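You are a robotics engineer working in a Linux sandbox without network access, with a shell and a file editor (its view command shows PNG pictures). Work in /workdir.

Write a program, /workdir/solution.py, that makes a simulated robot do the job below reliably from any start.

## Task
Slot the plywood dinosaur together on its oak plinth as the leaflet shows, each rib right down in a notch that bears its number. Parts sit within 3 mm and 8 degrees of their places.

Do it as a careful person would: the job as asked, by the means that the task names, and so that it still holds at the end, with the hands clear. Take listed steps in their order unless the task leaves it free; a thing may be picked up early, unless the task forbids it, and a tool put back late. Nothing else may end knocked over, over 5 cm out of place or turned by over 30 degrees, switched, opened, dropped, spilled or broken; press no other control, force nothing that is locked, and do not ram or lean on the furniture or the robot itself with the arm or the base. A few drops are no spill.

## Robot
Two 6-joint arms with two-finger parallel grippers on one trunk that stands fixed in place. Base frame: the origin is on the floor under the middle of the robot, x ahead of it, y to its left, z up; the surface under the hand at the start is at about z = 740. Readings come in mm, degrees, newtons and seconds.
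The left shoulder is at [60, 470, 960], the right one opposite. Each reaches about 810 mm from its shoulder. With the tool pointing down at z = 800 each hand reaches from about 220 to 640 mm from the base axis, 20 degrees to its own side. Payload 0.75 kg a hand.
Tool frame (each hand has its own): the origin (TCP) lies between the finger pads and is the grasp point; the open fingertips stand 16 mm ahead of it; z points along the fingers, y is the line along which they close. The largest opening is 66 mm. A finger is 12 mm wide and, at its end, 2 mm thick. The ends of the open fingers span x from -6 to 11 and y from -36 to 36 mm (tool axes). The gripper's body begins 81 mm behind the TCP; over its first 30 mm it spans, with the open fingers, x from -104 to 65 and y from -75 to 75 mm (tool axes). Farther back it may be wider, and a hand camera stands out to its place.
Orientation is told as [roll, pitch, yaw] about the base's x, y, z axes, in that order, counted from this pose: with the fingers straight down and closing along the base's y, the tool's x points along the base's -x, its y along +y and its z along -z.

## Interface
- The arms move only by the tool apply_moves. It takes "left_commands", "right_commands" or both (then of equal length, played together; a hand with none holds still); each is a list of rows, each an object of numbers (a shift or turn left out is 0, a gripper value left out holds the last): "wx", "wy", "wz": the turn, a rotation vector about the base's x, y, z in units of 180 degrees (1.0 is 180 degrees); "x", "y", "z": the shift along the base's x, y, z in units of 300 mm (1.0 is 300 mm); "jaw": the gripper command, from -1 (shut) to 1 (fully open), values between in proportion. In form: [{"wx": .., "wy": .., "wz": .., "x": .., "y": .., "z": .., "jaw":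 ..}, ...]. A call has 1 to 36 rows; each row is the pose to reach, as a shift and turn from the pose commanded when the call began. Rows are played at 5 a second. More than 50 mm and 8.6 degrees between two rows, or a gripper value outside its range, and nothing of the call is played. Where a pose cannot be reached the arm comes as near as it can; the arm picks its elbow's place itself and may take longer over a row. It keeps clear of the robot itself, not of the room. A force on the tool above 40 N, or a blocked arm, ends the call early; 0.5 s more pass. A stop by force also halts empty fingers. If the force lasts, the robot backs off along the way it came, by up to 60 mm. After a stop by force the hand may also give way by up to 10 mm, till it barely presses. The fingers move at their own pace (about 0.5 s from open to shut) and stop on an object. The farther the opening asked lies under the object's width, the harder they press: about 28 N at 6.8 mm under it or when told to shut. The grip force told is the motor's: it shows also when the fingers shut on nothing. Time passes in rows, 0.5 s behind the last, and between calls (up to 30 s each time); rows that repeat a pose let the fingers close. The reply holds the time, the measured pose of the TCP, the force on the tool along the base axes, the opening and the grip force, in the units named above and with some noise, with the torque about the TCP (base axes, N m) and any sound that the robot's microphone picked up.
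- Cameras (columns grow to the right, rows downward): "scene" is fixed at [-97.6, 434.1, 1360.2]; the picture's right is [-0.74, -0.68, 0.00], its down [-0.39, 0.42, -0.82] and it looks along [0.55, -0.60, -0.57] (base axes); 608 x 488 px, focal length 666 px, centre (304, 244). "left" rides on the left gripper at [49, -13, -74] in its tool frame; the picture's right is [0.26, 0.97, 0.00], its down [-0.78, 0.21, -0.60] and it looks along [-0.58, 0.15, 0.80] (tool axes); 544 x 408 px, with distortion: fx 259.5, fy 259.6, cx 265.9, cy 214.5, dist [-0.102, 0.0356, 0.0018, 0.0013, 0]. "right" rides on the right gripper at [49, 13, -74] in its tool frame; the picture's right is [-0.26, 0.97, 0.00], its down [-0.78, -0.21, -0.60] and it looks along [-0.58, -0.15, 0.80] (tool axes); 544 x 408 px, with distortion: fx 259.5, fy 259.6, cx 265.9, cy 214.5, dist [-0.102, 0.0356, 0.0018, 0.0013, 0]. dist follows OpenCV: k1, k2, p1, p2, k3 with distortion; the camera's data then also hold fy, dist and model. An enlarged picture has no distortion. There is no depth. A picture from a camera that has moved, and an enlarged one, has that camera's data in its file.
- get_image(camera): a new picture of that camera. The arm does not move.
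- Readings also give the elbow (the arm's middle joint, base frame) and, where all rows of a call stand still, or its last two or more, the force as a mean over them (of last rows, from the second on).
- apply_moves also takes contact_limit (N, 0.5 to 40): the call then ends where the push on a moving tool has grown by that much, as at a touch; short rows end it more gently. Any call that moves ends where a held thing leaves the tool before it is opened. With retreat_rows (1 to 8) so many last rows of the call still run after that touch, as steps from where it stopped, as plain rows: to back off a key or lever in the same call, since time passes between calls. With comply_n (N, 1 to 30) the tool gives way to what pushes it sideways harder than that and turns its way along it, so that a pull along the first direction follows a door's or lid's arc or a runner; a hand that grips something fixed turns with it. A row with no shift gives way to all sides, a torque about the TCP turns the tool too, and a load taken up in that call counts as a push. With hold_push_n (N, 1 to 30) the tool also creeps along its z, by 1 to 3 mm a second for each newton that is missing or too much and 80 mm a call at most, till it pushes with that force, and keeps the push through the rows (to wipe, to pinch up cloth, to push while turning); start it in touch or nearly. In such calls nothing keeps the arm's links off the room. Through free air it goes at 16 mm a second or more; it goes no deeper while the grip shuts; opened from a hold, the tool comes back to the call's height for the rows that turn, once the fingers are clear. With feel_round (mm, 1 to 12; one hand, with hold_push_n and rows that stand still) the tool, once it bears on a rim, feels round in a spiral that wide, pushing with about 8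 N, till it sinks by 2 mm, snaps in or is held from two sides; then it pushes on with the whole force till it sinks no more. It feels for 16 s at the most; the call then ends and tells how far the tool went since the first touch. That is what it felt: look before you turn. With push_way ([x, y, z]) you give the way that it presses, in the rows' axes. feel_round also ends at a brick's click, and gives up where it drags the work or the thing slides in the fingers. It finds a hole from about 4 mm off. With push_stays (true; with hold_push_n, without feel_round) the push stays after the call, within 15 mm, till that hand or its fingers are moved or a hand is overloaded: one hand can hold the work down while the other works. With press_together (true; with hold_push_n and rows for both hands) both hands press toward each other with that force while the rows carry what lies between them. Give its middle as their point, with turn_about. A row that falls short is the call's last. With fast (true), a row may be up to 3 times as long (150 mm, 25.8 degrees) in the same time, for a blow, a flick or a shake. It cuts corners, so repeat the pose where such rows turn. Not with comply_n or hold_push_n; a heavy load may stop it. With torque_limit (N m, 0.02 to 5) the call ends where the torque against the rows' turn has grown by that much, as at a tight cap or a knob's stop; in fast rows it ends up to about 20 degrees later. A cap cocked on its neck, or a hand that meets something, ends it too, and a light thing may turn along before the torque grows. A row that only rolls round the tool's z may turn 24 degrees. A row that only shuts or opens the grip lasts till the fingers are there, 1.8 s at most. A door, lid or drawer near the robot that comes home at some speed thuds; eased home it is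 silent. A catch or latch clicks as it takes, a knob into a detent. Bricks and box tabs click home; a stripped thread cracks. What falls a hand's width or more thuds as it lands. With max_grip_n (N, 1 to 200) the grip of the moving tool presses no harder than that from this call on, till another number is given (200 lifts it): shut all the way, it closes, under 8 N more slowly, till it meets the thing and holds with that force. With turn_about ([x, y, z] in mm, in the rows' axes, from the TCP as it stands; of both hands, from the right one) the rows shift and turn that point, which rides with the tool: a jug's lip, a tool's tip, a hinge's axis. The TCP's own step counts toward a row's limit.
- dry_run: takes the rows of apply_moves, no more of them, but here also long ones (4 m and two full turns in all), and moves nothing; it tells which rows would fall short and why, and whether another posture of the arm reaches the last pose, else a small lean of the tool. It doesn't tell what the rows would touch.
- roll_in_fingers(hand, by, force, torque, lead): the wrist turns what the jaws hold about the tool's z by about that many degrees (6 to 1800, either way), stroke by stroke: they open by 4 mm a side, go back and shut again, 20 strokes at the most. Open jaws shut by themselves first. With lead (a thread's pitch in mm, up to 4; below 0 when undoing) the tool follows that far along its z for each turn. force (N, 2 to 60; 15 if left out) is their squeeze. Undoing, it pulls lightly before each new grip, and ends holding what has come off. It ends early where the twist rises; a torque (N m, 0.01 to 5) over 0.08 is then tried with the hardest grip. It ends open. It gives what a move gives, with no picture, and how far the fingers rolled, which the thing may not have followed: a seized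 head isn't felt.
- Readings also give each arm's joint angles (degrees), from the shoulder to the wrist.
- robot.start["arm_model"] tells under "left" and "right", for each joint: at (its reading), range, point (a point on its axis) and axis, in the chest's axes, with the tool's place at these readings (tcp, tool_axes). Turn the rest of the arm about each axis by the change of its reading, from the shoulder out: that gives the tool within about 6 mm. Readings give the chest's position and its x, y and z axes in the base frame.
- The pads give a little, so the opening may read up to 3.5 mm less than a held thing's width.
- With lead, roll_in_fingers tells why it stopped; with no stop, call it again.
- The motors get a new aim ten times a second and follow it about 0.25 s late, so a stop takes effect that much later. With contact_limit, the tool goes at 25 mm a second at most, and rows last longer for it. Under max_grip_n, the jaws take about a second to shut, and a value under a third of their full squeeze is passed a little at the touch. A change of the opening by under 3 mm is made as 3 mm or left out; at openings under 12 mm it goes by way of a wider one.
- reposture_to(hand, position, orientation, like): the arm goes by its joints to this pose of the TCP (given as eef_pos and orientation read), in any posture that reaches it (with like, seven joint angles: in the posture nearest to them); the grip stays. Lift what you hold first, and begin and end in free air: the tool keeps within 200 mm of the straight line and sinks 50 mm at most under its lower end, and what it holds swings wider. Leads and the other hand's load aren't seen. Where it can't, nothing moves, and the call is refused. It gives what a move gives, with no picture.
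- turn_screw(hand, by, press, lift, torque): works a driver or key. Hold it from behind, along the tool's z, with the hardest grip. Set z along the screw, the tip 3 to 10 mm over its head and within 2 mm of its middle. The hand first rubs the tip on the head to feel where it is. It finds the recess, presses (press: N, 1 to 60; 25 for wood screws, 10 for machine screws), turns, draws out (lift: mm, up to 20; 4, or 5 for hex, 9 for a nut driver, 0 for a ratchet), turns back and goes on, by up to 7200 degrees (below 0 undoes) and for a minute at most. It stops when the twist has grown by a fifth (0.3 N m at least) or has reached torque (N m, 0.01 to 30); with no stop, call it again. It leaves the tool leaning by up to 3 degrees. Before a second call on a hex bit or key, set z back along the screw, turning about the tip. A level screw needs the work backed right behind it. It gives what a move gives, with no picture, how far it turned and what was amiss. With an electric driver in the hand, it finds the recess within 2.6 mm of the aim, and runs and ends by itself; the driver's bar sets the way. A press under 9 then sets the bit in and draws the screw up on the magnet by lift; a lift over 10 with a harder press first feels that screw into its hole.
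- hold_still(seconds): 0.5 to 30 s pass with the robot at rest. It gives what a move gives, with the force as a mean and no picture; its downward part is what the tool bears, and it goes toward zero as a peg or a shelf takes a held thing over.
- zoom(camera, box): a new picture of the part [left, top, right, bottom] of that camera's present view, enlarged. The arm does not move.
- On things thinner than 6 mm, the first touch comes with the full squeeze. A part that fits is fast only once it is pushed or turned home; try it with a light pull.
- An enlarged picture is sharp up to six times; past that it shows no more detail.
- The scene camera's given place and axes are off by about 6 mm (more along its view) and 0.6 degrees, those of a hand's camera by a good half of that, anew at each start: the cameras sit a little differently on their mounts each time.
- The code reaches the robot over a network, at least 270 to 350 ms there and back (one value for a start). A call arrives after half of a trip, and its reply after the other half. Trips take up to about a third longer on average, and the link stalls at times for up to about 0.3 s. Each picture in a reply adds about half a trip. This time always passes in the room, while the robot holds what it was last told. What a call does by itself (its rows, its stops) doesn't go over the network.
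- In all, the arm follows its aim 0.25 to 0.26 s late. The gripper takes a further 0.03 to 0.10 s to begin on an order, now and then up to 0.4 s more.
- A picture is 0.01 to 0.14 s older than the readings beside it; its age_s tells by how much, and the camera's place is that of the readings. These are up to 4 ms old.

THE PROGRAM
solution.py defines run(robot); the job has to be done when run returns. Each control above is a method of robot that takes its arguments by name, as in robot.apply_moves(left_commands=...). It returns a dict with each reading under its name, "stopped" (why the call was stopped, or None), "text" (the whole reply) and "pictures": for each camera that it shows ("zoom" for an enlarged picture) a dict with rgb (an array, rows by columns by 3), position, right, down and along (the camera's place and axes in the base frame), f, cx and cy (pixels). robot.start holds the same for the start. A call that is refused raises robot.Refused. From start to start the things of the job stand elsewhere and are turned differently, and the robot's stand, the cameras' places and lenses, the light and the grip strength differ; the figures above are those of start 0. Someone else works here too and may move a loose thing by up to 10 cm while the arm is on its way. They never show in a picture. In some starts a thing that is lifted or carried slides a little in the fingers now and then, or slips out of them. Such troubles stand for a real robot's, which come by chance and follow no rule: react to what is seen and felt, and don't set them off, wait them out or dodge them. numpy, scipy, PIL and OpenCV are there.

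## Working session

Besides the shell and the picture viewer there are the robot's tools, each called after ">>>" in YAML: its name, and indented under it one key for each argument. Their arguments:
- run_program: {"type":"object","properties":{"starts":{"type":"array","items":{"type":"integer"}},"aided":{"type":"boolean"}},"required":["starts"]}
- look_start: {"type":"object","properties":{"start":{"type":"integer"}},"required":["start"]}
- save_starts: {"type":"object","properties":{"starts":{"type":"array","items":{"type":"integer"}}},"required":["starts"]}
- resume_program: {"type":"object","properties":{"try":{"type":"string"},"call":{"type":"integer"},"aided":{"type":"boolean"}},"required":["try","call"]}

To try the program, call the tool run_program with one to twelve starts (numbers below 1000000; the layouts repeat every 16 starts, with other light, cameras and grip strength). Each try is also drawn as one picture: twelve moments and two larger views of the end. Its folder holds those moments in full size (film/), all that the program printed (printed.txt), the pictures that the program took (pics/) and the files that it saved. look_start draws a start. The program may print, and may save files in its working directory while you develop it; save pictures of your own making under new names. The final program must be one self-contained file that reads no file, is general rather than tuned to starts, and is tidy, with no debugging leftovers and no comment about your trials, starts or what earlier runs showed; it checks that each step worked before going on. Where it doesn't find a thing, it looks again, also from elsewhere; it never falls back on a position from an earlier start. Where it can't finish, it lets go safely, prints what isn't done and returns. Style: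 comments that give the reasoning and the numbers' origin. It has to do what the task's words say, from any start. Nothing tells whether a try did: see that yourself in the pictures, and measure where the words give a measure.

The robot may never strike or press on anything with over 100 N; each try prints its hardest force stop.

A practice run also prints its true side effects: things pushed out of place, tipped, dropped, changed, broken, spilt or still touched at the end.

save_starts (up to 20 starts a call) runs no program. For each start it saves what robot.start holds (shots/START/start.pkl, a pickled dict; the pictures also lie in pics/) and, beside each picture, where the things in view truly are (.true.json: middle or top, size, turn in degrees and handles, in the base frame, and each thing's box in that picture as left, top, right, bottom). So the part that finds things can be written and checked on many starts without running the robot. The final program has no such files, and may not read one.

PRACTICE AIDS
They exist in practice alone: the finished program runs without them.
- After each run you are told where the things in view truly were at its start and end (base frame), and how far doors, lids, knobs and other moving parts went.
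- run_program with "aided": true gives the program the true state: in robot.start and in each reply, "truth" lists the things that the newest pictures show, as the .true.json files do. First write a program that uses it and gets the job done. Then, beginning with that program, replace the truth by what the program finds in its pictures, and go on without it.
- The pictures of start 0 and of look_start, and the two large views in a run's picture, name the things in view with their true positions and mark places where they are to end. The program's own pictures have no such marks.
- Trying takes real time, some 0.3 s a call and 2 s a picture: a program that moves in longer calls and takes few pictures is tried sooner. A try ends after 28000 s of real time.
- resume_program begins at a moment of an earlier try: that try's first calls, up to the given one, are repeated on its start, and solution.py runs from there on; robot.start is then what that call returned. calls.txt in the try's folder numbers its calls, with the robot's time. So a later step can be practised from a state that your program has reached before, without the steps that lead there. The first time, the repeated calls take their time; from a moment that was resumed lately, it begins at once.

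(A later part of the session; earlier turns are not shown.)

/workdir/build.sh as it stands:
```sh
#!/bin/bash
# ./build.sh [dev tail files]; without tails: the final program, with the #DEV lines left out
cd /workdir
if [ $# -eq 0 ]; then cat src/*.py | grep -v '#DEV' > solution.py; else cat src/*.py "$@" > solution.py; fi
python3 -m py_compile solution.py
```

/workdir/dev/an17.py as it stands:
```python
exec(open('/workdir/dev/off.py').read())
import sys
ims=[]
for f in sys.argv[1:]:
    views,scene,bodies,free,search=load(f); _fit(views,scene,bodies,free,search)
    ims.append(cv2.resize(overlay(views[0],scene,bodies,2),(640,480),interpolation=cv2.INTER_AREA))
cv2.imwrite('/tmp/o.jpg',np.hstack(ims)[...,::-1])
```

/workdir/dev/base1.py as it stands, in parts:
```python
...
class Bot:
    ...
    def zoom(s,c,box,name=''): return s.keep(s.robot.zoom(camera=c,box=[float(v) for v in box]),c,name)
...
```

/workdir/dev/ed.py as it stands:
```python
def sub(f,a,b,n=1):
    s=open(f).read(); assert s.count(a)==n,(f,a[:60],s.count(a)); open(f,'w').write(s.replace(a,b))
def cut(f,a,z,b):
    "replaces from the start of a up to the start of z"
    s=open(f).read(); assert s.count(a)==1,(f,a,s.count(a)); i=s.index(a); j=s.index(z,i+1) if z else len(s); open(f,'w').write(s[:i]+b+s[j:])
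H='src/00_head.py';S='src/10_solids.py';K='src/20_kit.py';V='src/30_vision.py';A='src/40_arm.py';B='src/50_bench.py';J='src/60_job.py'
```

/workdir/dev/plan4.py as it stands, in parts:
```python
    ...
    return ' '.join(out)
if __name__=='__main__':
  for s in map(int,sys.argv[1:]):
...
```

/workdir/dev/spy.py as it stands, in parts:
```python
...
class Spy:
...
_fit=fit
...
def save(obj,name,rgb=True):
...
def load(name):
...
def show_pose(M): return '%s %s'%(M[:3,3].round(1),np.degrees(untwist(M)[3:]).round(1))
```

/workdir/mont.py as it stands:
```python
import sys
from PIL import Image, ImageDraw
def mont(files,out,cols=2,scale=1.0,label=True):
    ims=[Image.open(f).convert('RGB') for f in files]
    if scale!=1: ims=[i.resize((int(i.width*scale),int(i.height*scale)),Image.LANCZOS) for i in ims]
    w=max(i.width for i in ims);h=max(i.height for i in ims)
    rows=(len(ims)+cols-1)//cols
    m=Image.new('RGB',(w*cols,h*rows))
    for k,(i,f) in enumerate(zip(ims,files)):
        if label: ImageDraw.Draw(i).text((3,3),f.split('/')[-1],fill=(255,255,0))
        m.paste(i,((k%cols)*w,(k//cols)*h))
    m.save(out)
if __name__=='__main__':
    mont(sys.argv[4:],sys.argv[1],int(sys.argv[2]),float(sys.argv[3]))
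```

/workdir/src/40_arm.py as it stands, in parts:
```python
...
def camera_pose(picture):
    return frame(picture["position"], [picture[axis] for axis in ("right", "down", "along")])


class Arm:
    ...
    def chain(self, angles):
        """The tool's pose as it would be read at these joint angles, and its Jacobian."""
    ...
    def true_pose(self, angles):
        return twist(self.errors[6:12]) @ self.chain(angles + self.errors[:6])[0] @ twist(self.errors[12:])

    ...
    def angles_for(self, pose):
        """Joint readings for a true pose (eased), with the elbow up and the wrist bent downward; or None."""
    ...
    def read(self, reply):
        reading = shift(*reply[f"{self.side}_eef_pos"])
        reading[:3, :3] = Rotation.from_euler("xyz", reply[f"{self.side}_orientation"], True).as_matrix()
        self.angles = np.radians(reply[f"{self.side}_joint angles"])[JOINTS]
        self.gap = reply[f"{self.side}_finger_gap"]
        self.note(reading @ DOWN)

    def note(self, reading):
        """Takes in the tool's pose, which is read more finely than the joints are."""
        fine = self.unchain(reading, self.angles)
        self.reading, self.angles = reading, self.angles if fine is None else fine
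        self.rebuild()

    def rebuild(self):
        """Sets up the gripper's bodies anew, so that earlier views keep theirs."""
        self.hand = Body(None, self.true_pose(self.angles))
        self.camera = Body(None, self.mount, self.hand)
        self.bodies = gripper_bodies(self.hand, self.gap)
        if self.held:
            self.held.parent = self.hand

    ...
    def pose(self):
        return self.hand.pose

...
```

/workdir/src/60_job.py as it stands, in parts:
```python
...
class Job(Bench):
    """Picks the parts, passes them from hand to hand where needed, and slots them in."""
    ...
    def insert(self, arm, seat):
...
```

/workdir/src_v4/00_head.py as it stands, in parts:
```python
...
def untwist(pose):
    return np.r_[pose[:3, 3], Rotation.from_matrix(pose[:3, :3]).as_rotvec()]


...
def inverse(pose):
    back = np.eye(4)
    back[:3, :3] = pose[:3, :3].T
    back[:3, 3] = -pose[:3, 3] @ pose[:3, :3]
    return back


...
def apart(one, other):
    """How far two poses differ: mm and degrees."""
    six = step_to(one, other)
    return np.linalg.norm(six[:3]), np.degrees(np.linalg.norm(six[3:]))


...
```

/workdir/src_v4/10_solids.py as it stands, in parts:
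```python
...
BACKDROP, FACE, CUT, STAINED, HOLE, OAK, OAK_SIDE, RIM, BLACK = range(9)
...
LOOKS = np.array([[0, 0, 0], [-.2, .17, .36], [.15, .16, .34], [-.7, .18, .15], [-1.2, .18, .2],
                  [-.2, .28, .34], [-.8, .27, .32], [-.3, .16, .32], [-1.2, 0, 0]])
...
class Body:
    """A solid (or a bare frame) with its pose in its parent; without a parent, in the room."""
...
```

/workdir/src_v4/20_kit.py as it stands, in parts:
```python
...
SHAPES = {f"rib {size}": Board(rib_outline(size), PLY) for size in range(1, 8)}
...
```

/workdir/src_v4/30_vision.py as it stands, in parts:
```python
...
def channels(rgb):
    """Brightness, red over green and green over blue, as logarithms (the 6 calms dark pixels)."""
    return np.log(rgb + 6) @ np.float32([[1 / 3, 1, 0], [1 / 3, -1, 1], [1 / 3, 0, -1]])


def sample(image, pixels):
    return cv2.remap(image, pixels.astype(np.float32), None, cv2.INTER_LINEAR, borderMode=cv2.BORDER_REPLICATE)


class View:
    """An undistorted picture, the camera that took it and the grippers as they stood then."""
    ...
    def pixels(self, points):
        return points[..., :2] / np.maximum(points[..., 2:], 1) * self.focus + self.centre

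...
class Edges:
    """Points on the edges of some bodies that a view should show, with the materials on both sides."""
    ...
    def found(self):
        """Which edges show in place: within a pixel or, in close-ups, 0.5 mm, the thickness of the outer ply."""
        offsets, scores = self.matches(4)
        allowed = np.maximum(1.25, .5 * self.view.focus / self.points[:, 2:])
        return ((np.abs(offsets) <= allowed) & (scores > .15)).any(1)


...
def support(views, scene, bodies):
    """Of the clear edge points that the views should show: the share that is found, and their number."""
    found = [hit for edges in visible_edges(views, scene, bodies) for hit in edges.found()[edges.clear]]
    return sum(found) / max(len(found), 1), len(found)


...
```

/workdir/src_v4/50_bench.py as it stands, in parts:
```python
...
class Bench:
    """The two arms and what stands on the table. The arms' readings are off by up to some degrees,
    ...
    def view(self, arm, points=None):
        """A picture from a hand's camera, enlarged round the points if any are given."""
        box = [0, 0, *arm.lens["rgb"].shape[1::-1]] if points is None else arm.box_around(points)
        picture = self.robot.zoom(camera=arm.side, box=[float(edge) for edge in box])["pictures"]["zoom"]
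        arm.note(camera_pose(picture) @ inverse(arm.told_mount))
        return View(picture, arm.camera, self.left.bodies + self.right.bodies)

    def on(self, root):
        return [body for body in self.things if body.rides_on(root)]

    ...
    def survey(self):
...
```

```bash
cd /workdir; python3 dev/an17.py runs/044_start135/fits/088_take.pkl runs/044_start131/fits/081_take.pkl; cat > dev/an23.py <<'E'
exec(open('/workdir/dev/off.py').read())
import sys
names='BACKDROP FACE CUT STAINED HOLE OAK OAK_SIDE RIM BLACK'.split()
for f in sys.argv[1:]:
    views,scene,bodies,free,search=load(f); b0=[b.local for b in free]
    print(f,'prior',support(views,scene,bodies), 'reach px/mm', views[0].focus/100)
    _fit(views,scene,bodies,free,False); print(' local',support(views,scene,bodies),[untwist(inverse(a)@b.local)[:3].round(1) for a,b in zip(b0,free)])
    for a,b in zip(b0,free): b.local=a
    _fit(views,scene,bodies,free,True); print(' search',support(views,scene,bodies),[untwist(inverse(a)@b.local)[:3].round(1) for a,b in zip(b0,free)])
    e=Edges(views[0],scene,bodies); ok=e.found()
    s=np.sort(e.sides,1)
    for p in np.unique(s,axis=0):
        m=(s==p).all(1); sg=np.where(e.sides[m,0]==p[0],1,-1)[:,None]
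        a=channels(sample(e.view.rgb,(e.pixels[m]-4*sg*e.across[m])[:,None])[:,0]); b=channels(sample(e.view.rgb,(e.pixels[m]+4*sg*e.across[m])[:,None])[:,0])
        print('  ',names[p[0]],names[p[1]],m.sum(),'found',ok[m].sum(),'jump',np.median(b-a,0),'wanted',LOOKS[p[1]]-LOOKS[p[0]])
E
python3 dev/an23.py runs/044_start135/fits/088_take.pkl runs/044_start131/fits/081_take.pkl
```

```text
runs/044_start135/fits/088_take.pkl prior (np.float64(0.11940298507462686), 67) reach px/mm 5.8839999999999995
 local (np.float64(0.16923076923076924), 65) [array([ 0.1, -0.5,  0.1])]
 search (np.float64(0.2537313432835821), 67) [array([-0.7, -2. ,  0.3])]
   BACKDROP FACE 20 found 0 jump [0.02 0.01 0.02] wanted [-0.2   0.17  0.36]
   BACKDROP CUT 18 found 1 jump [0.   0.01 0.  ] wanted [0.15 0.16 0.34]
   FACE CUT 39 found 27 jump [ 0.07 -0.01 -0.03] wanted [ 0.35 -0.01 -0.02]
   FACE STAINED 3 found 0 jump [-0.62  0.07  0.16] wanted [-0.5   0.01 -0.21]
   FACE HOLE 10 found 0 jump [-0.67  0.07  0.15] wanted [-1.    0.01 -0.16]
   CUT CUT 15 found 3 jump [ 0.01 -0.   -0.01] wanted [0. 0. 0.]
   CUT STAINED 16 found 16 jump [-0.48 -0.01 -0.19] wanted [-0.85  0.02 -0.19]
runs/044_start131/fits/081_take.pkl prior (np.float64(0.4074074074074074), 54) reach px/mm 7.022
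 local (np.float64(0.46511627906976744), 43) [array([ 0.3, -0.2,  0. ])]
 search (np.float64(0.46511627906976744), 43) [array([ 0.3, -0.3,  0. ])]
   FACE CUT 27 found 24 jump [ 0.39 -0.01  0.05] wanted [ 0.35 -0.01 -0.02]
   FACE STAINED 3 found 3 jump [ 0.13 -0.05 -0.27] wanted [-0.5   0.01 -0.21]
   FACE HOLE 10 found 8 jump [-1.21  0.02 -0.11] wanted [-1.    0.01 -0.16]
   CUT CUT 18 found 13 jump [ 0.08  0.   -0.01] wanted [0. 0. 0.]
   CUT STAINED 27 found 9 jump [-0.13 -0.1  -0.32] wanted [-0.85  0.02 -0.19]
   CUT HOLE 3 found 0 jump [ 0.16 -0.12 -0.31] wanted [-1.35  0.02 -0.14]
```

View /tmp/o.jpg

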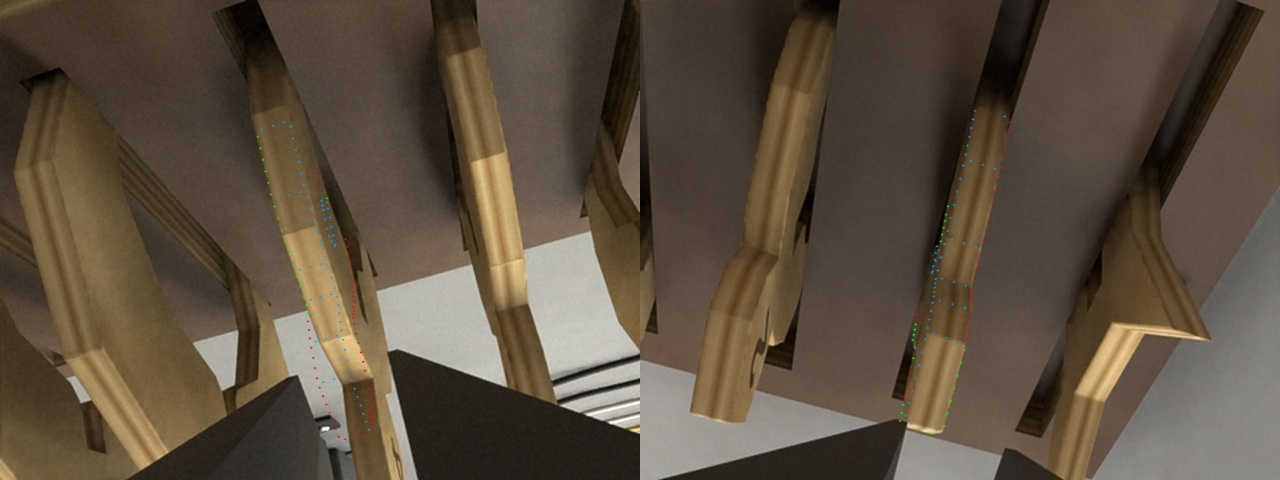

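```bash
cd /workdir; cat > dev/t17.py <<'E'
def run(robot):
    global SPY
    SPY=robot=Spy(robot)
    out=_sys.stdout; _sys.stdout=open('log.txt','w',buffering=1)
    b=Job(robot)
    try: b.survey()
    except Exception as e: _tb.print_exc(file=_sys.stdout)
    save(b,'survey.pkl'); _sys.stdout=out
    print(''.join(p.name[-1] for p in b.parts))
E
./build.sh dev/spy.py dev/t17.py; grep -h '^survey' runs/03[358]*/log.txt | awk '{print $8}' | sort | uniq -c; ls runs/*/survey.pkl runs/*/s0.pkl | wc -l
```

```text
     35 e1253476e2e143756e
41ls: cannot access 'runs/*/survey.pkl': No such file or directory
```

>>> run_program:
  starts: [135,131,113,141]
  aided: true

```text
start 135: the program ran to its end; ended at 104 s after 42 calls; force stops 0; side effects: none; picture: runs/045_start135/film.png
truly, at the start (base frame, mm): oak plinth middle [359.0, -318.0, 751.0], turned -108.0 degrees; leg frame middle [585.0, 5.0, 796.0], turned 0.0 degrees; leg frame middle [585.0, -645.0, 796.0], turned 0.0 degrees; dinosaur backbone middle [565.0, -329.0, 785.0], turned -90.0 degrees; size one rib middle [375.0, 5.0, 778.0], turned 0.0 degrees; size two rib middle [345.0, -645.0, 783.0], turned 0.0 degrees; size three rib middle [465.0, 5.0, 787.0], turned 0.0 degrees; size four rib middle [435.0, -645.0, 792.0], turned 0.0 degrees; size five rib middle [435.0, 5.0, 796.0], turned 0.0 degrees; size six rib middle [555.0, -645.0, 801.0], turned 0.0 degrees; size seven rib middle [525.0, 5.0, 805.0], turned 0.0 degrees; size seven rib middle [495.0, -645.0, 805.0], turned 0.0 degrees; size six rib middle [555.0, 5.0, 801.0], turned 0.0 degrees; size five rib middle [525.0, -645.0, 796.0], turned 0.0 degrees; size four rib middle [495.0, 5.0, 792.0], turned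 0.0 degrees; size three rib middle [465.0, -645.0, 787.0], turned 0.0 degrees
truly, at the end (base frame, mm): oak plinth middle [359.0, -318.0, 751.0], turned -108.0 degrees; leg frame middle [585.0, 5.0, 796.0], turned 0.0 degrees; leg frame middle [585.0, -645.0, 796.0], turned 0.0 degrees; dinosaur backbone middle [565.0, -329.0, 785.0], turned -90.0 degrees; size one rib middle [375.0, 5.0, 778.0], turned 0.0 degrees; size two rib middle [345.0, -645.0, 783.0], turned 0.0 degrees; size three rib middle [465.0, 5.0, 787.0], turned 0.0 degrees; size four rib middle [435.0, -645.0, 792.0], turned 0.0 degrees; size five rib middle [435.0, 5.0, 796.0], turned 0.0 degrees; size six rib middle [555.0, -645.0, 801.0], turned 0.0 degrees; size seven rib middle [525.0, 5.0, 805.0], turned 0.0 degrees; size seven rib middle [495.0, -645.0, 805.0], turned 0.0 degrees; size six rib middle [555.0, 5.0, 801.0], turned 0.0 degrees; size four rib middle [495.0, 5.0, 792.0], turned 0.0 degrees; size three rib middle [465.0, -645.0, 787.0], turned 0.0 degrees; size two rib middle [405.0, 5.0, 783.0], turned 0.0 degrees
e1253476e2e143756e

start 131: the program ran to its end; ended at 102 s after 42 calls; force stops 0; side effects: none; picture: runs/045_start131/film.png
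truly, at the start (base frame, mm): oak plinth middle [353.0, -146.0, 751.0], turned 71.0 degrees; leg frame middle [535.0, 155.0, 796.0], turned 0.0 degrees; leg frame middle [535.0, -495.0, 796.0], turned 0.0 degrees; dinosaur backbone middle [515.0, -179.0, 785.0], turned -90.0 degrees; size one rib middle [325.0, 155.0, 778.0], turned 0.0 degrees; size two rib middle [295.0, -495.0, 783.0], turned 0.0 degrees; size three rib middle [415.0, 155.0, 787.0], turned 0.0 degrees; size four rib middle [385.0, -495.0, 792.0], turned 0.0 degrees; size five rib middle [385.0, 155.0, 796.0], turned 0.0 degrees; size six rib middle [505.0, -495.0, 801.0], turned 0.0 degrees; size seven rib middle [475.0, 155.0, 805.0], turned 0.0 degrees; size seven rib middle [445.0, -495.0, 805.0], turned 0.0 degrees; size six rib middle [505.0, 155.0, 801.0], turned 0.0 degrees; size five rib middle [475.0, -495.0, 796.0], turned 0.0 degrees; size four rib middle [445.0, 155.0, 792.0], turned 0.0 degrees; size three rib middle [415.0, -495.0, 787.0], turned 0.0 degrees
truly, at the end (base frame, mm): oak plinth middle [353.0, -146.0, 751.0], turned 71.0 degrees; leg frame middle [535.0, 155.0, 796.0], turned 0.0 degrees; leg frame middle [535.0, -495.0, 796.0], turned 0.0 degrees; dinosaur backbone middle [515.0, -179.0, 785.0], turned -90.0 degrees; size one rib middle [325.0, 155.0, 778.0], turned 0.0 degrees; size two rib middle [295.0, -495.0, 783.0], turned 0.0 degrees; size three rib middle [415.0, 155.0, 787.0], turned 0.0 degrees; size four rib middle [385.0, -495.0, 792.0], turned 0.0 degrees; size five rib middle [385.0, 155.0, 796.0], turned 0.0 degrees; size six rib middle [505.0, -495.0, 801.0], turned 0.0 degrees; size seven rib middle [475.0, 155.0, 805.0], turned 0.0 degrees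; size seven rib middle [445.0, -495.0, 805.0], turned 0.0 degrees; size six rib middle [505.0, 155.0, 801.0], turned 0.0 degrees; size five rib middle [475.0, -495.0, 796.0], turned 0.0 degrees; size four rib middle [445.0, 155.0, 792.0], turned 0.0 degrees; size three rib middle [415.0, -495.0, 787.0], turned 0.0 degrees
e1253476e2e143756e

start 113: the program ran to its end; ended at 103 s after 42 calls; force stops 0; side effects: none; picture: runs/045_start113/film.png
truly, at the start (base frame, mm): oak plinth middle [404.0, -183.0, 751.0], turned -88.0 degrees; leg frame middle [535.0, 105.0, 796.0], turned 0.0 degrees; leg frame middle [535.0, -545.0, 796.0], turned 0.0 degrees; dinosaur backbone middle [515.0, -229.0, 785.0], turned -90.0 degrees; size one rib middle [325.0, 105.0, 778.0], turned 0.0 degrees; size two rib middle [295.0, -545.0, 783.0], turned 0.0 degrees; size three rib middle [415.0, 105.0, 787.0], turned 0.0 degrees; size four rib middle [385.0, -545.0, 792.0], turned 0.0 degrees; size five rib middle [385.0, 105.0, 796.0], turned 0.0 degrees; size six rib middle [505.0, -545.0, 801.0], turned 0.0 degrees; size seven rib middle [475.0, 105.0, 805.0], turned 0.0 degrees; size seven rib middle [445.0, -545.0, 805.0], turned 0.0 degrees; size six rib middle [505.0, 105.0, 801.0], turned 0.0 degrees; size five rib middle [475.0, -545.0, 796.0], turned 0.0 degrees; size four rib middle [445.0, 105.0, 792.0], turned 0.0 degrees; size three rib middle [415.0, -545.0, 787.0], turned 0.0 degrees
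truly, at the end (base frame, mm): oak plinth middle [404.0, -183.0, 751.0], turned -88.0 degrees; leg frame middle [535.0, 105.0, 796.0], turned 0.0 degrees; leg frame middle [535.0, -545.0, 796.0], turned 0.0 degrees; dinosaur backbone middle [515.0, -229.0, 785.0], turned -90.0 degrees; size one rib middle [325.0, 105.0, 778.0], turned 0.0 degrees; size two rib middle [295.0, -545.0, 783.0], turned 0.0 degrees; size three rib middle [415.0, 105.0, 787.0], turned 0.0 degrees; size four rib middle [385.0, -545.0, 792.0], turned 0.0 degrees; size five rib middle [385.0, 105.0, 796.0], turned 0.0 degrees; size six rib middle [505.0, -545.0, 801.0], turned 0.0 degrees; size seven rib middle [475.0, 105.0, 805.0], turned 0.0 degrees; size seven rib middle [445.0, -545.0, 805.0], turned 0.0 degrees; size six rib middle [505.0, 105.0, 801.0], turned 0.0 degrees; size five rib middle [475.0, -545.0, 796.0], turned 0.0 degrees; size four rib middle [445.0, 105.0, 792.0], turned 0.0 degrees; size three rib middle [415.0, -545.0, 787.0], turned 0.0 degrees
e1253476e2e143756e

start 141: the program ran to its end; ended at 103 s after 42 calls; force stops 0; side effects: none; picture: runs/045_start141/film.png
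truly, at the start (base frame, mm): oak plinth middle [428.0, -310.0, 751.0], turned -99.0 degrees; leg frame middle [635.0, 55.0, 796.0], turned 0.0 degrees; leg frame middle [635.0, -595.0, 796.0], turned 0.0 degrees; dinosaur backbone middle [615.0, -279.0, 785.0], turned -90.0 degrees; size one rib middle [425.0, 55.0, 778.0], turned 0.0 degrees; size two rib middle [395.0, -595.0, 783.0], turned 0.0 degrees; size three rib middle [515.0, 55.0, 787.0], turned 0.0 degrees; size four rib middle [485.0, -595.0, 792.0], turned 0.0 degrees; size five rib middle [485.0, 55.0, 796.0], turned 0.0 degrees; size six rib middle [605.0, -595.0, 801.0], turned 0.0 degrees; size seven rib middle [575.0, 55.0, 805.0], turned 0.0 degrees; size seven rib middle [545.0, -595.0, 805.0], turned 0.0 degrees; size six rib middle [605.0, 55.0, 801.0], turned 0.0 degrees; size five rib middle [575.0, -595.0, 796.0], turned 0.0 degrees; size four rib middle [545.0, 55.0, 792.0], turned 0.0 degrees; size three rib middle [515.0, -595.0, 787.0], turned 0.0 degrees
truly, at the end (base frame, mm): oak plinth middle [428.0, -310.0, 751.0], turned -99.0 degrees; leg frame middle [635.0, 55.0, 796.0], turned 0.0 degrees; leg frame middle [635.0, -595.0, 796.0], turned 0.0 degrees; dinosaur backbone middle [615.0, -279.0, 785.0], turned -90.0 degrees; size one rib middle [425.0, 55.0, 778.0], turned 0.0 degrees; size two rib middle [395.0, -595.0, 783.0], turned 0.0 degrees; size three rib middle [515.0, 55.0, 787.0], turned 0.0 degrees; size four rib middle [485.0, -595.0, 792.0], turned 0.0 degrees; size five rib middle [485.0, 55.0, 796.0], turned 0.0 degrees; size six rib middle [605.0, -595.0, 801.0], turned 0.0 degrees; size seven rib middle [575.0, 55.0, 805.0], turned 0.0 degrees; size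 seven rib middle [545.0, -595.0, 805.0], turned 0.0 degrees; size six rib middle [605.0, 55.0, 801.0], turned 0.0 degrees; size five rib middle [575.0, -595.0, 796.0], turned 0.0 degrees; size four rib middle [545.0, 55.0, 792.0], turned 0.0 degrees; size three rib middle [515.0, -595.0, 787.0], turned 0.0 degrees
e1253476e2e143756e
```

```bash
cd /workdir; cat > dev/an24.py <<'E'
exec(open('/workdir/dev/off.py').read())
import sys
for f in sys.argv[1:]:
    b=load(f); print(f,''.join(p.name[-1] for p in b.parts),[ (p.name[-1],*map(int,p.pose[:2,3])) for p in b.parts[:9]], b.table)
    if not b.shots: continue
    for arm,rack in b.racks.items():
        views=[v for w,v,_ in b.shots if w is arm][:5]
        print(' rack',show_pose(rack.pose),[ '%.2f/%d'%support([v],b.things,[rack]) for v in views], [ '%.2f/%d'%support([v],b.things,b.on(rack)[1:]) for v in views])
        for part in b.on(rack)[1:]:
            others=[o for o in b.on(rack) if o is not part]; row=[]
            for shape in SHAPES.values():
                t=Body(shape,part.local,part.parent); row.append(support(views,others+[t],[t])[0])
            print('  ',part.name[-1],np.array(row))
E
python3 dev/an24.py runs/044_start135/s3.pkl runs/045_start135/survey.pkl; grep -n 'pick' runs/044_start135/log.txt | head; head -30 runs/044_start135/log.txt | cut -c1-160 | grep -v ' find S'
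```

```text
runs/044_start135/s3.pkl e2364175e2e143756e [('e', 340, 9), ('2', 370, 9), ('3', 400, 9), ('6', 430, 9), ('4', 460, 9), ('1', 490, 9), ('7', 520, 10), ('5', 550, 10), ('e', 377, -251)] 741.6361340453523
runs/045_start135/survey.pkl e1253476e2e143756e [('e', 343, 5), ('1', 373, 5), ('2', 403, 5), ('5', 433, 6), ('3', 463, 6), ('4', 493, 6), ('7', 523, 6), ('6', 553, 6), ('e', 583, 6)] 740.3915629111564
 rack [463.3   6.1 758.4] [0.  0.  0.1] ['0.85/447', '0.89/300', '0.82/470', '0.84/470', '0.83/331'] ['0.93/503', '0.86/455', '0.91/744', '0.88/695', '0.88/606']
   e [0.22 0.21 0.13 0.09 0.09 0.03 0.01 0.02 0.83]
   1 [0.91 0.39 0.28 0.21 0.16 0.09 0.07 0.04 0.23]
   2 [0.51 0.92 0.44 0.34 0.28 0.21 0.14 0.13 0.27]
   5 [0.31 0.41 0.4  0.44 0.86 0.41 0.26 0.3  0.27]
   3 [0.35 0.59 0.91 0.51 0.33 0.28 0.2  0.13 0.21]
   4 [0.22 0.25 0.47 0.87 0.47 0.32 0.24 0.24 0.22]
   7 [0.02 0.03 0.06 0.11 0.2  0.39 0.87 0.22 0.  ]
   6 [0.03 0.08 0.14 0.18 0.28 0.81 0.27 0.17 0.04]
   e [0.06 0.04 0.01 0.08 0.21 0.2  0.15 0.96 0.05]
 rack [ 465.2 -644.9  758.4] [0.  0.  0.2] ['0.90/451', '0.83/512', '0.89/353', '0.89/432', '0.91/395'] ['0.96/462', '0.92/712', '0.89/629', '0.90/557', '0.90/659']
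   2 [0.35 0.91 0.33 0.17 0.14 0.09 0.04 0.02 0.14]
   e [0.21 0.17 0.14 0.13 0.12 0.09 0.04 0.03 0.91]
   1 [0.91 0.4  0.25 0.19 0.16 0.09 0.03 0.03 0.22]
   4 [0.23 0.38 0.65 0.96 0.61 0.37 0.3  0.29 0.31]
   3 [0.36 0.6  0.95 0.56 0.41 0.31 0.26 0.24 0.37]
   7 [0.09 0.12 0.21 0.27 0.39 0.46 0.95 0.31 0.15]
   5 [0.08 0.11 0.21 0.38 0.86 0.4  0.21 0.32 0.09]
   6 [0.02 0.07 0.09 0.12 0.27 0.79 0.25 0.2  0.02]
   e [0.05 0.02 0.01 0.07 0.21 0.14 0.07 0.95 0.09]
13: pick left 11 [581.  10. 748.]
34: pick right 0 [ 585. -641.  748.]
52: pick right 0 [ 563. -315.  748.]
74: pick right 6 [491.  10. 748.]
102:    self.pick(self.part_for(seat), seat)
104:  File "solution.py", line 1382, in pick
  fit25@42 find_mount S |  d=[-1.4 -1.  -4.8] [ 0.1  0.3 -0.2] sup 0.87/154 0.97/154 0.97/154 0.96/154 0.97/154 0.93/154
  fit26@42 find_mount S |  d=[ 3.7 -1.3  1.6] [ 0.1 -0.3 -0.1] sup 0.94/154 1.00/154 1.00/154 0.97/154 0.88/154 0.99/154 0.97/154 0.95/154 0.94/154 0.88/154
=== seat 0 leg frame
 pick left 11 [581.  10. 748.]
  fit59@46 take S | leg frame d=[ 1.8 -2.8  0.9] [-0.6 -0.   0.2] sup 0.93/103
 7.2 2.0 1.1 take miss 14 [ 0.5  0.7 -0.4] take miss 14 [-0.9  0.1  0.7]
  [-0.  -0.6  1.5]  [ 0.3 -1.1  3.6]  [ 0.3 -1.4 10.5]  [ 0.3 -1.5 12.3]  [-0.4 -0.2 12.7]  [ 0.5 -0.3 18.2]
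 hand over 1
  fit60@63 take S | leg frame d=[0.6 3.4 0.6] [ 0.5 -0.4 -0.5] sup 0.93/117
 2.7 1.0 take miss 28 [-1.  -0.7 -0.4] take miss 28 [-0.8 -0.2 -2.8]
  fit61@73 check_model | plinth d=[-0.   0.1 -0.1] [0.  0.  0.1] sup 0.83/198
  weakest 0.85
  fit62@76 inspect S | leg frame d=[-3.   0.2 -1.1] [ 0.   1.  -0.1] sup 0.88/157
  fit63@76 inspect | leg frame d=[ 2.2 -0.2  1.8] [-0.  -0.1 -0.2] |  d=[-1.2 -2.  -1.1] [ 0.1 -0.1  0. ] sup 0.91/235 0.82/182
  fit64@78 insert | leg frame d=[ 0.2 -0.1 -0. ] [-0.  -0.2  0. ] sup 0.86/96
  fit65@78 check_model | plinth d=[ 0.1 -0.3 -0.2] [-0.  0.  0.] sup 0.81/203
  weakest 0.80
 4.2 1.6 1.0 0.7 1.2 0.8 0.7 1.0  [ 0.3 -0.4 10.5]  [ 0.6 -0.6  5.9]  [ 0.9 -0.7  2.5]  [ 0.4 -0.5  0.9]  [-0.4 -0.6  0.8] debt 2.6 [-0.3  0.2  0.2]
  fit66@95 check_model | plinth d=[-0.1  0.1  0. ] [-0.  0. -0.] sup 0.96/229
  weakest 0.96
  fit67@95 check_seat | leg frame d=[ 0.1 -0.1  0. ] [-0.  -0.1  0.1] sup 1.00/80
```

```bash
cd /workdir; for r in 044 045; do head -12 runs/${r}_start135/log.txt | cut -c1-170; echo; done; cat dev/an21.py; python3 mont.py /tmp/m.png 3 .75 $(ls runs/044_start135/pics/*zoom.png | sort -t/ -k4 -n | sed -n '1p;3,6p;16p')
```

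```text
  fit1@6 find S | left rack d=[ 4.9 -4.3  1.3] [-1.9  1.  -2.7] sup 0.70/430
  fit3@12 find S | right rack d=[ 4.  -9.2 -8.3] [ 3.5  0.8 -1.8] sup 0.82/410
  fit13@31 find S | backbone's stand d=[ 0.1 -7.9 -2.8] [ 0.   0.4 -1.2] sup 0.95/657
  fit14@31 find S | backbone's stand d=[-0.1  8.1 -2.8] [ 0.1 -0.3 -1.2] sup 0.81/662
  fit15@31 find S | backbone's stand d=[  1.5  -8.1 -11.6] [3.5 2.3 6.3] sup 0.05/329
  fit16@31 find S | backbone's stand d=[-6.6 11.  -9.1] [-0.2 -0.5  3. ] sup 0.04/373
  fit17@31 find S | backbone's stand d=[-0.3  2.1 -2.8] [ 0.1 -0.3  3.8] sup 0.80/663
  fit18@31 find S | backbone's stand d=[ 0.3 -1.9 -2.8] [-0.   0.4  3.8] sup 0.95/657
  fit25@42 find_mount S |  d=[-1.4 -1.  -4.8] [ 0.1  0.3 -0.2] sup 0.87/154 0.97/154 0.97/154 0.96/154 0.97/154 0.93/154
  fit26@42 find_mount S |  d=[ 3.7 -1.3  1.6] [ 0.1 -0.3 -0.1] sup 0.94/154 1.00/154 1.00/154 0.97/154 0.88/154 0.99/154 0.97/154 0.95/154 0.94/154 0.88/154
  fit58@44 find S | plinth d=[ 2.2  0.  -0. ] [ 0.  -0.   1.6] sup 0.97/298
=== seat 0 leg frame

  fit1@6 find S | left rack d=[ 5.1 -3.9  2.5] [-2.  -0.  -2.3] sup 0.71/433
  fit3@12 find S | right rack d=[ 4.  -9.3 -8. ] [ 3.4  0.9 -1.7] sup 0.84/408
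  fit13@31 find S | backbone's stand d=[-0.2 -9.5 -0.5] [ 0.   0.3 -1.2] sup 0.95/659
  fit14@31 find S | backbone's stand d=[ 0.1  9.7 -0.4] [ 0.1 -0.2 -1.2] sup 0.82/667
  fit15@31 find S | backbone's stand d=[-1.8 -0.5  5.9] [-2.5  1.1 -0.3] sup 0.19/292
  fit16@31 find S | backbone's stand d=[1.8 0.5 5.9] [ 2.4 -1.  -0.4] sup 0.19/291
  fit23@42 find_mount S |  d=[-1.4 -1.  -4.8] [ 0.1  0.3 -0.2] sup 0.88/154 0.96/154 0.94/154 0.94/154 0.93/154 0.94/154
  fit24@42 find_mount S |  d=[ 3.7 -1.3  1.6] [ 0.2 -0.3 -0.1] sup 0.87/154 0.97/154 1.00/154 0.95/154 0.86/154 0.99/154 0.96/154 0.92/154 0.94/154 0.98/154

exec(open('/workdir/dev/off.py').read())
import sys,re
for d in sys.argv[1:]:
    res={'L':[],'R':[]}
    for f in sorted(glob.glob(d+'/fits/*_take.pkl'))[:14]:
        views,scene,bodies,free,search=load('/workdir/'+f); v=views[0]
        s='L' if v.camera.local[1,3]<0 else 'R'
        if len(res[s])>=4: continue
        tips=[g for g in v.grippers if g.parent is v.camera.parent][:2]; m0=v.camera.local
        _fit(views,[],tips,{v.camera:leeway(2,.1)},True)
        p=place(m0@inverse(v.camera.local),(3.6,0,16))-(3.6,0,16)
        res[s].append([*p,support(views,[],tips)[0]])
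    m=[l for l in open(d+'/log.txt') if 'find_mount' in l]
    print(d[-6:],*[s+str(np.median(r,0).round(1)) for s,r in res.items() if r],[re.search(r'sup (\S+)/',l)[1] for l in m])
```

View /tmp/m.png

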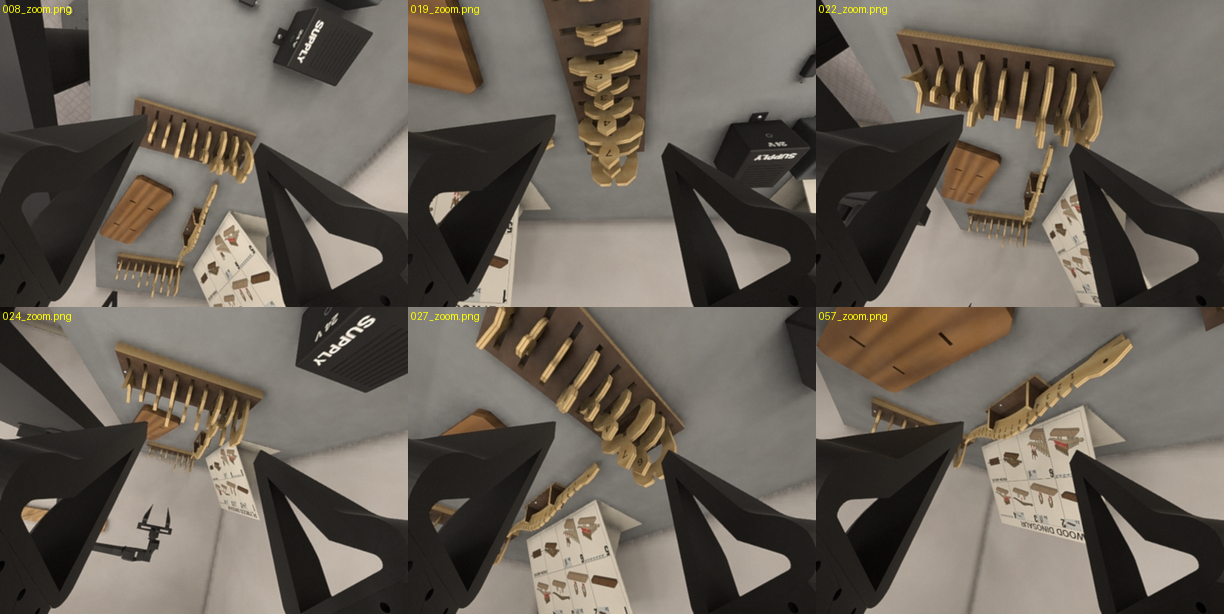

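```bash
cd /workdir; ls shots | tr '\n' ' '; cat runs/044_start135/pics/008_zoom.json | head -c 900; echo; ls runs/044_start135/pics | head -12; python3 - <<'E'
import pickle
s=pickle.load(open('/workdir/shots/0/start.pkl','rb')); t=pickle.load(open('/workdir/shots/1/start.pkl','rb'))
print(s['arm_model']['left']['point'],t['arm_model']['left']['point'],s['chest position'],t['chest position'])
print({k:v for k,v in s['pictures']['left'].items() if k!='rgb'})
E
cat runs/044_start135/pics/000_left.json | head -c 900
```

```text
0 1 10 11 12 13 14 15 2 3 4 5 6 7 8 9 {"position": [425.5, 203.9, 1133.5], "right": [0.9666, 0.2536, -0.0355], "down": [0.225, -0.7751, 0.5903], "along": [0.1222, -0.5787, -0.8064], "f": 240.7, "cx": 266.9, "cy": 216.1, "age_s": 0.039}
000_left.json
000_left.png
000_right.json
000_right.png
000_scene.json
000_scene.png
008_zoom.json
008_zoom.png
016_zoom.json
016_zoom.png
019_zoom.json
019_zoom.png
[[60.0, 470.0, -48.0], [60.0, 470.0, 0.0], [60.0, 470.0, 0.0], [127.7, 387.9, 286.7], [254.8, 233.9, 298.2], [318.3, 156.9, 303.9], [317.5, 157.9, 199.1]] [[60.0, 470.0, -48.0], [60.0, 470.0, 0.0], [60.0, 470.0, 0.0], [116.2, 373.4, 284.7], [216.4, 201.2, 302.0], [266.6, 115.1, 310.6], [266.0, 116.2, 205.9]] [0.1, -0.0, 960.0] [-0.0, 0.0, 960.1]
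{'position': array([ 268.5,  146. , 1137.7]), 'right': array([-0.2564,  0.9665,  0.011 ]), 'down': array([0.7805, 0.2003, 0.5922]), 'along': array([ 0.5701,  0.1605, -0.8057]), 'f': 259.5, 'cx': 265.9, 'cy': 214.5, 'fy': 259.6, 'dist': array([-0.102 ,  0.0356,  0.0018,  0.0013,  0.    ]), 'model': 'radial', 'age_s': 0.048}
{"position": [298.6, 57.8, 1112.9], "right": [-0.2524, 0.9675, 0.0154], "down": [0.7821, 0.1946, 0.592], "along": [0.5698, 0.1614, -0.8058], "f": 259.5, "cx": 265.9, "cy": 214.5, "fy": 259.6, "dist": [-0.102, 0.0356, 0.0018, 0.0013, 0], "model": "radial", "age_s": 0.016}
```

```bash
cd /workdir; cat > dev/replay.py <<'E'
# replays the survey's perception on recorded pictures:  replay.py [-v] runs...
exec(open('/workdir/dev/off.py').read())
import sys,json,pickle,io,contextlib
class Fake:
    start=pickle.load(open('/workdir/shots/0/start.pkl','rb'))
class Replay(Job):
    def __init__(s,d,noise=0,seed=0):
        super().__init__(Fake()); s.rng=np.random.default_rng(seed); s.noise=noise
        s.files=sorted(glob.glob(d+'/pics/*zoom.json'),key=lambda f:int(f.split('/')[-1].split('_')[0])); s.k=0
        for a in s.arms: a.grip=lambda *x:None; a.find_play=lambda:None; a.move=lambda *w,a=a,**k:s.put(a,a.angles_for(w[-1]))
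    def put(s,a,ang): a.angles=ang; a.rebuild()
    def view(s,arm,points=None):
        f=s.files[s.k]; s.k+=1; p=json.load(open(f)); rgb=cv2.imread(f[:-4]+'png')[...,::-1]
        p['rgb']=np.clip(rgb+s.rng.normal(size=rgb.shape)*s.noise,0,255)
        r=camera_pose(p)@inverse(arm.told_mount); assert apart(r,arm.chain(arm.angles)[0])[0]<90,('order',f,apart(r,arm.chain(arm.angles)[0]))
        arm.note(r); return View(p,arm.camera,s.left.bodies+s.right.bodies)
V='-v' in sys.argv
_sight=Bench.sight
def sight(s,arm,view,angles,root,slack=None):
    n=len(s.sightings); p0=inverse(view.camera.pose)@root.pose; _sight(s,arm,view,angles,root,slack)
    if V and slack is not None:
        t='rejected'
        if len(s.sightings)>n:
            b=root.local; root.local=view.camera.pose@inverse(s.sightings[-1][3]); t='%.2f/%d '%support([view],s.things+s.screens,s.on(root))+show_pose(inverse(b)@root.pose); root.local=b
        print('sight',s.k,arm.side,root.name,t,file=sys.stderr)
Bench.sight=sight
_np=Bench.name_parts
def resid(s): return np.array([np.linalg.norm(w@untwist(b@inverse(a.true_pose(an)@a.mount)@r.pose)) for a,an,r,b,w in s.sightings])
def name_parts(s):
    s.first=resid(s).round(0); s.sup1=[support([v],s.things+s.screens,[f for f,_ in s.fixtures])[0] for _,v,_ in s.shots]; return _np(s)
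Bench.name_parts=name_parts
if __name__=='__main__':
  for d in [a for a in sys.argv[1:] if a[0]!='-']:
    b=Replay(d); t=_tm.time()
    try:
        with contextlib.redirect_stdout(io.StringIO()): b.survey()
    except Exception as e: print(d,repr(e)[:150],flush=True); continue
    sup=np.array([support([v],b.things,b.things)[0] for _,v,_ in b.shots]); names=''.join(p.name[-1] for p in b.parts)
    l,r=(k.pose[:3,3] for k in b.racks.values())
    print(d[5:],'OK ' if names=='e1253476e2e143756e' else names,'n1',len(b.first),'max1',b.first.max(),'sup1 %.2f'%min(b.sup1),'n2',len(b.sightings),'max2 %.0f'%resid(b).max(),'sup %.2f %.2f'%(sup.min(),sup.mean()),(l-r).round(1),'%.1f'%b.table,'%.0fs'%(_tm.time()-t),flush=True)
    if V: print(b.first,np.round(b.sup1,2),sup.round(2))
E
python3 dev/replay.py -v runs/044_start135 runs/045_start135 2>&1
```

```text
sight 1 left left rack 0.81/423 [-0.   0.   0.1] [-0.1  0.1 -0. ]
sight 2 right right rack 0.83/406 [ 0.  -0.1 -0.2] [ 0.1  0.1 -0. ]
sight 3 left left rack 0.69/312 [12.1  4.5  2. ] [ 0.5 -0.5 -0.1]
sight 4 left left rack 0.75/457 [6.  1.3 0.9] [ 0.  -0.8 -0.3]
sight 5 left left rack 0.80/433 [ 2.  -1.1  1.9] [ 0.1 -1.8 -0.4]
sight 6 left left rack 0.71/397 [9.6 2.2 1.4] [ 0.2 -0.5 -0.3]
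sight 7 right right rack 0.79/462 [-0.2 -0.9 -0.1] [ 0.  -0.  -0.1]
sight 8 right right rack 0.75/376 [8.3 1.1 0.8] [ 0.7 -0.2 -0.3]
sight 9 right right rack 0.83/400 [10.8  3.   3.6] [1.5 0.2 0. ]
sight 10 right right rack 0.77/376 [ 6.8  4.9 -0.3] [ 1.4  0.5 -0.4]
sight 11 right backbone's stand 0.95/657 [-0. -0.  0.] [-0. -0. -0.]
sight 12 right backbone's stand 0.95/491 [-0.4  0.  -0.4] [-0.2  0.2  0.1]
sight 13 right backbone's stand 0.92/690 [-1.4  0.2 -1.5] [-0.2  0.1  0.2]
sight 14 right backbone's stand 0.90/472 [-0.4 -0.   0.2] [-0.1 -0.   0. ]
sight 15 right left rack 0.85/461 [  8.9 -13.9   1.6] [-0.   0.  -1.6]
sight 16 left backbone's stand 0.76/590 [0.9 0.6 0.7] [-0.3  0.   0.3]
044_start135 OK  n1 16 max1 1.0 sup1 0.70 n2 31 max2 2 sup 0.81 0.87 [ -2.2 651.1   0. ] 740.3 60s
sight 1 left left rack 0.81/423 [-0.  0.  0.] [-0.   0.1 -0. ]
sight 2 right right rack 0.84/406 [ 0.  -0.1 -0.1] [ 0.1  0.1 -0. ]
sight 3 left left rack 0.72/346 [12.   3.4  1.5] [ 0.1 -0.6 -0.2]
sight 4 left left rack 0.74/459 [5.5 0.4 0.8] [-0.2 -0.5 -0.3]
sight 5 left left rack 0.82/441 [ 3.5 -2.1  3.4] [ 0.  -1.8 -0.3]
sight 6 left left rack 0.64/341 [9.5 1.4 1.1] [ 0.  -0.  -0.3]
sight 7 right right rack 0.78/463 [-0.  -0.5 -0.4] [ 0.1 -0.  -0.1]
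sight 8 right right rack 0.75/373 [8.4 1.1 0.6] [ 0.8 -0.2 -0.4]
sight 9 right right rack 0.83/396 [10.6  2.5  3.3] [1.5 0.3 0. ]
sight 10 right right rack 0.75/376 [ 7.1  4.5 -0.4] [ 1.3  0.6 -0.4]
sight 11 right backbone's stand 0.95/659 [-0. -0.  0.] [-0.  0.  0.]
sight 12 right backbone's stand 0.95/478 [ 0.3 -0.1 -0.4] [-0.2  0.2  0.1]
sight 13 right backbone's stand 0.91/690 [-0.9  0.7 -1. ] [-0.1  0.1  0.1]
sight 14 right backbone's stand 0.88/465 [-0.2  0.3  0.1] [-0.1  0.   0. ]
sight 15 right left rack 0.86/456 [  7.8 -14.    1.5] [-0.  -0.  -1.5]
sight 16 left backbone's stand 0.78/566 [0.6 1.1 1.1] [-0.3  0.   0.3]
[1. 0. 0. 1. 1. 0. 1. 1. 1. 1. 0. 1. 1. 1. 1. 1.] [0.82 0.82 0.7  0.76 0.84 0.72 0.8  0.75 0.83 0.76 0.81 0.83 0.84 0.94 0.85 0.76] [0.87 0.93 0.87 0.81 0.85 0.85 0.88 0.9  0.85 0.87 0.88 0.93 0.86 0.84 0.85 0.82]
045_start135 OK  n1 16 max1 1.0 sup1 0.65 n2 33 max2 2 sup 0.82 0.86 [ -2.2 651.1   0. ] 740.4 53s
[1. 0. 0. 1. 1. 1. 1. 1. 1. 1. 0. 1. 1. 1. 1. 1.] [0.79 0.83 0.71 0.76 0.84 0.65 0.8  0.76 0.83 0.75 0.82 0.85 0.82 0.9  0.85 0.74] [0.86 0.94 0.88 0.83 0.84 0.85 0.88 0.9  0.84 0.87 0.88 0.92 0.84 0.84 0.84 0.82]
```

```bash
cd /workdir; export OMP_NUM_THREADS=1 OPENBLAS_NUM_THREADS=1; python3 - <<'E'
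import sys; sys.path.insert(0,'dev')
from ed import *
sub('dev/replay.py',"b=Replay(d); t=_tm.time()","d,_,seed=d.partition(':'); b=Replay(d,1.5*bool(seed),int(seed or 0)); t=_tm.time()")
E
(python3 dev/replay.py runs/043_start135 runs/043_start135:1 runs/043_start135:2 runs/043_start135:3 > /tmp/a1 2>&1 &
python3 dev/replay.py runs/044_start135:1 runs/044_start135:2 runs/044_start135:3 runs/044_start135:4 > /tmp/a2 2>&1; wait); cat /tmp/a1 /tmp/a2
cat > /tmp/e.py <<'E'
exec(open('/workdir/dev/off.py').read())
for f in ('runs/044_start135/s3.pkl','runs/045_start135/survey.pkl'):
    b=load(f)
    for a in b.arms: print(np.degrees(a.errors[:6]),a.errors[6:9],np.degrees(a.errors[9:12]),a.errors[12:15],np.degrees(a.errors[15:]))
    print([show_pose(r.pose) for r,_ in b.fixtures])
E
python3 /tmp/e.py
```

```text
043_start135 OK  n1 16 max1 1.0 sup1 0.70 n2 31 max2 2 sup 0.82 0.87 [ -1.8 651.    0. ] 740.3 54s
043_start135 OK  n1 16 max1 1.0 sup1 0.69 n2 31 max2 2 sup 0.82 0.87 [ -1.7 650.9   0. ] 740.3 54s
043_start135 OK  n1 16 max1 1.0 sup1 0.69 n2 31 max2 2 sup 0.82 0.87 [ -1.9 651.    0. ] 740.3 54s
043_start135 OK  n1 16 max1 1.0 sup1 0.68 n2 31 max2 2 sup 0.82 0.87 [ -1.8 651.    0. ] 740.3 53s
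044_start135 OK  n1 16 max1 1.0 sup1 0.69 n2 31 max2 2 sup 0.82 0.86 [ -2.2 651.1   0. ] 740.3 53s
044_start135 OK  n1 16 max1 1.0 sup1 0.72 n2 31 max2 2 sup 0.81 0.86 [ -2.2 651.1   0. ] 740.3 54s
044_start135 OK  n1 16 max1 1.0 sup1 0.69 n2 31 max2 2 sup 0.81 0.86 [ -2.2 651.1   0. ] 740.3 54s
044_start135 OK  n1 16 max1 1.0 sup1 0.70 n2 31 max2 2 sup 0.82 0.86 [ -2.2 651.1   0. ] 740.4 53s
[-0.72  0.21  0.16 -1.33 -0.44  2.1 ] [ 2.14 -1.1  -5.39] [ 0.21 -1.01 -0.1 ] [1.31 0.79 0.12] [ 0.48  0.45 -0.23]
[ 1.54  0.64 -0.41 -3.81 -1.3  -0.71] [-2.1   1.06  2.08] [-0.16 -0.32  0.1 ] [0.32 0.06 1.3 ] [ 0.06  0.22 -0.08]
['[461.    9.8 759.6] [0.  0.  0.3]', '[ 465.2 -641.5  759.6] [0.  0.  0.4]', '[ 562.7 -315.3  747.6] [  0.    0.  -89.6]']
[ 0.15  0.15  0.28 -1.73 -0.39  2.4 ] [ 0.99  0.69 -0.83] [ 0.13 -0.3  -0.15] [-0.15 -1.03  0.28] [-0.35  0.11 -0.26]
[ 1.25  0.52 -0.3  -3.82 -1.3  -0.71] [-1.   -0.7   0.13] [-0.14 -0.36  0.15] [0.23 0.07 1.2 ] [ 0.05  0.22 -0.08]
['[463.3   6.1 758.4] [0.  0.  0.1]', '[ 465.2 -644.9  758.4] [0.  0.  0.2]', '[ 564.2 -319.3  746.4] [  0.    0.  -89.8]']
```

>>> save_starts:
  starts: [135]

```text
shots/135: start.pkl, pics/000_scene.true.json, pics/000_right.true.json, pics/000_left.true.json
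```

```bash
cd /workdir; export OMP_NUM_THREADS=1 OPENBLAS_NUM_THREADS=1; python3 - <<'E'
import sys; sys.path.insert(0,'dev')
from ed import *
sub('dev/replay.py',"        super().__init__(Fake());","        f=Fake(); own='/workdir/shots/%s/start.pkl'%d.split('start')[-1]\n        if _os.path.exists(own): f.start=pickle.load(open(own,'rb'))\n        super().__init__(f);")
E
(python3 dev/replay.py runs/043_start135 runs/043_start135:1 > /tmp/a1 2>&1 &
python3 dev/replay.py runs/044_start135 runs/044_start135:2 > /tmp/a2 2>&1; wait); cat /tmp/a1 /tmp/a2
cat > /tmp/e.py <<'E'
exec(open('/workdir/dev/off.py').read())
views,scene,bodies,free,search=load('/workdir/runs/044_start135/fits/013_find.pkl')
print([(b.name,show_pose(b.pose)) for b in scene if b.name])
views,scene,bodies,free,search=load('/workdir/runs/044_start135/fits/025_find_mount.pkl')
print(len(views),[v.index for v in views])
E
python3 /tmp/e.py; head -45 runs/044_start135/calls.txt | awk '{printf "%s:%s:%s ",$1,$2,substr($4,1,1)}'
```

```text
043_start135 e2364175e2e143756e n1 16 max1 36.0 sup1 0.12 n2 30 max2 57 sup 0.36 0.78 [ -4.9 651.    0. ] 741.4 65s
043_start135 e2364175e2e143756e n1 16 max1 36.0 sup1 0.11 n2 29 max2 52 sup 0.08 0.73 [ -6.1 651.2   0. ] 741.7 64s
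044_start135 e2364175e2e143756e n1 16 max1 37.0 sup1 0.11 n2 29 max2 53 sup 0.15 0.75 [ -4.2 651.2   0. ] 741.6 65s
044_start135 e2364175e2e143756e n1 16 max1 37.0 sup1 0.11 n2 29 max2 53 sup 0.17 0.75 [ -4.2 651.2   0. ] 741.6 64s
[('left rack', '[463.5  31.5 754.9] [ 0.  0. -5.]'), ('right rack', '[ 465.1 -657.2  754.9] [ 0.   0.  -1.2]'), ("backbone's stand", '[ 580.3 -333.9  746. ] [  0.   0. -90.]'), ('backbone', '[ 580.3 -333.9  746. ] [  0.   0. -90.]')]
6 [0, 2, 3, 4, 5, 15]
1:1.3:a 2:3.0:a 3:5.2:a 4:7.5:a 5:12.2:a 6:12.5:z 7:15.1:a 8:16.5:a 9:18.6:a 10:20.7:a 11:25.4:a 12:25.8:z 13:31.0:a 14:31.4:z 15:36.0:a 16:36.4:z 17:39.9:a 18:40.3:z 19:44.1:a 20:44.5:z 21:49.0:a 22:51.8:a 23:52.1:z 24:57.8:a 25:58.1:z 26:62.3:a 27:62.6:z 28:66.2:a 29:66.5:z 30:72.6:a 31:72.9:z 32:79.4:a 33:79.8:z 34:84.0:a 35:84.3:z 36:88.4:a 37:88.8:z 38:93.7:a 39:94.1:z 40:99.4:a 41:103.3:a 42:103.7:z 43:137.9:a 44:138.2:z 45:144.8:a 
```

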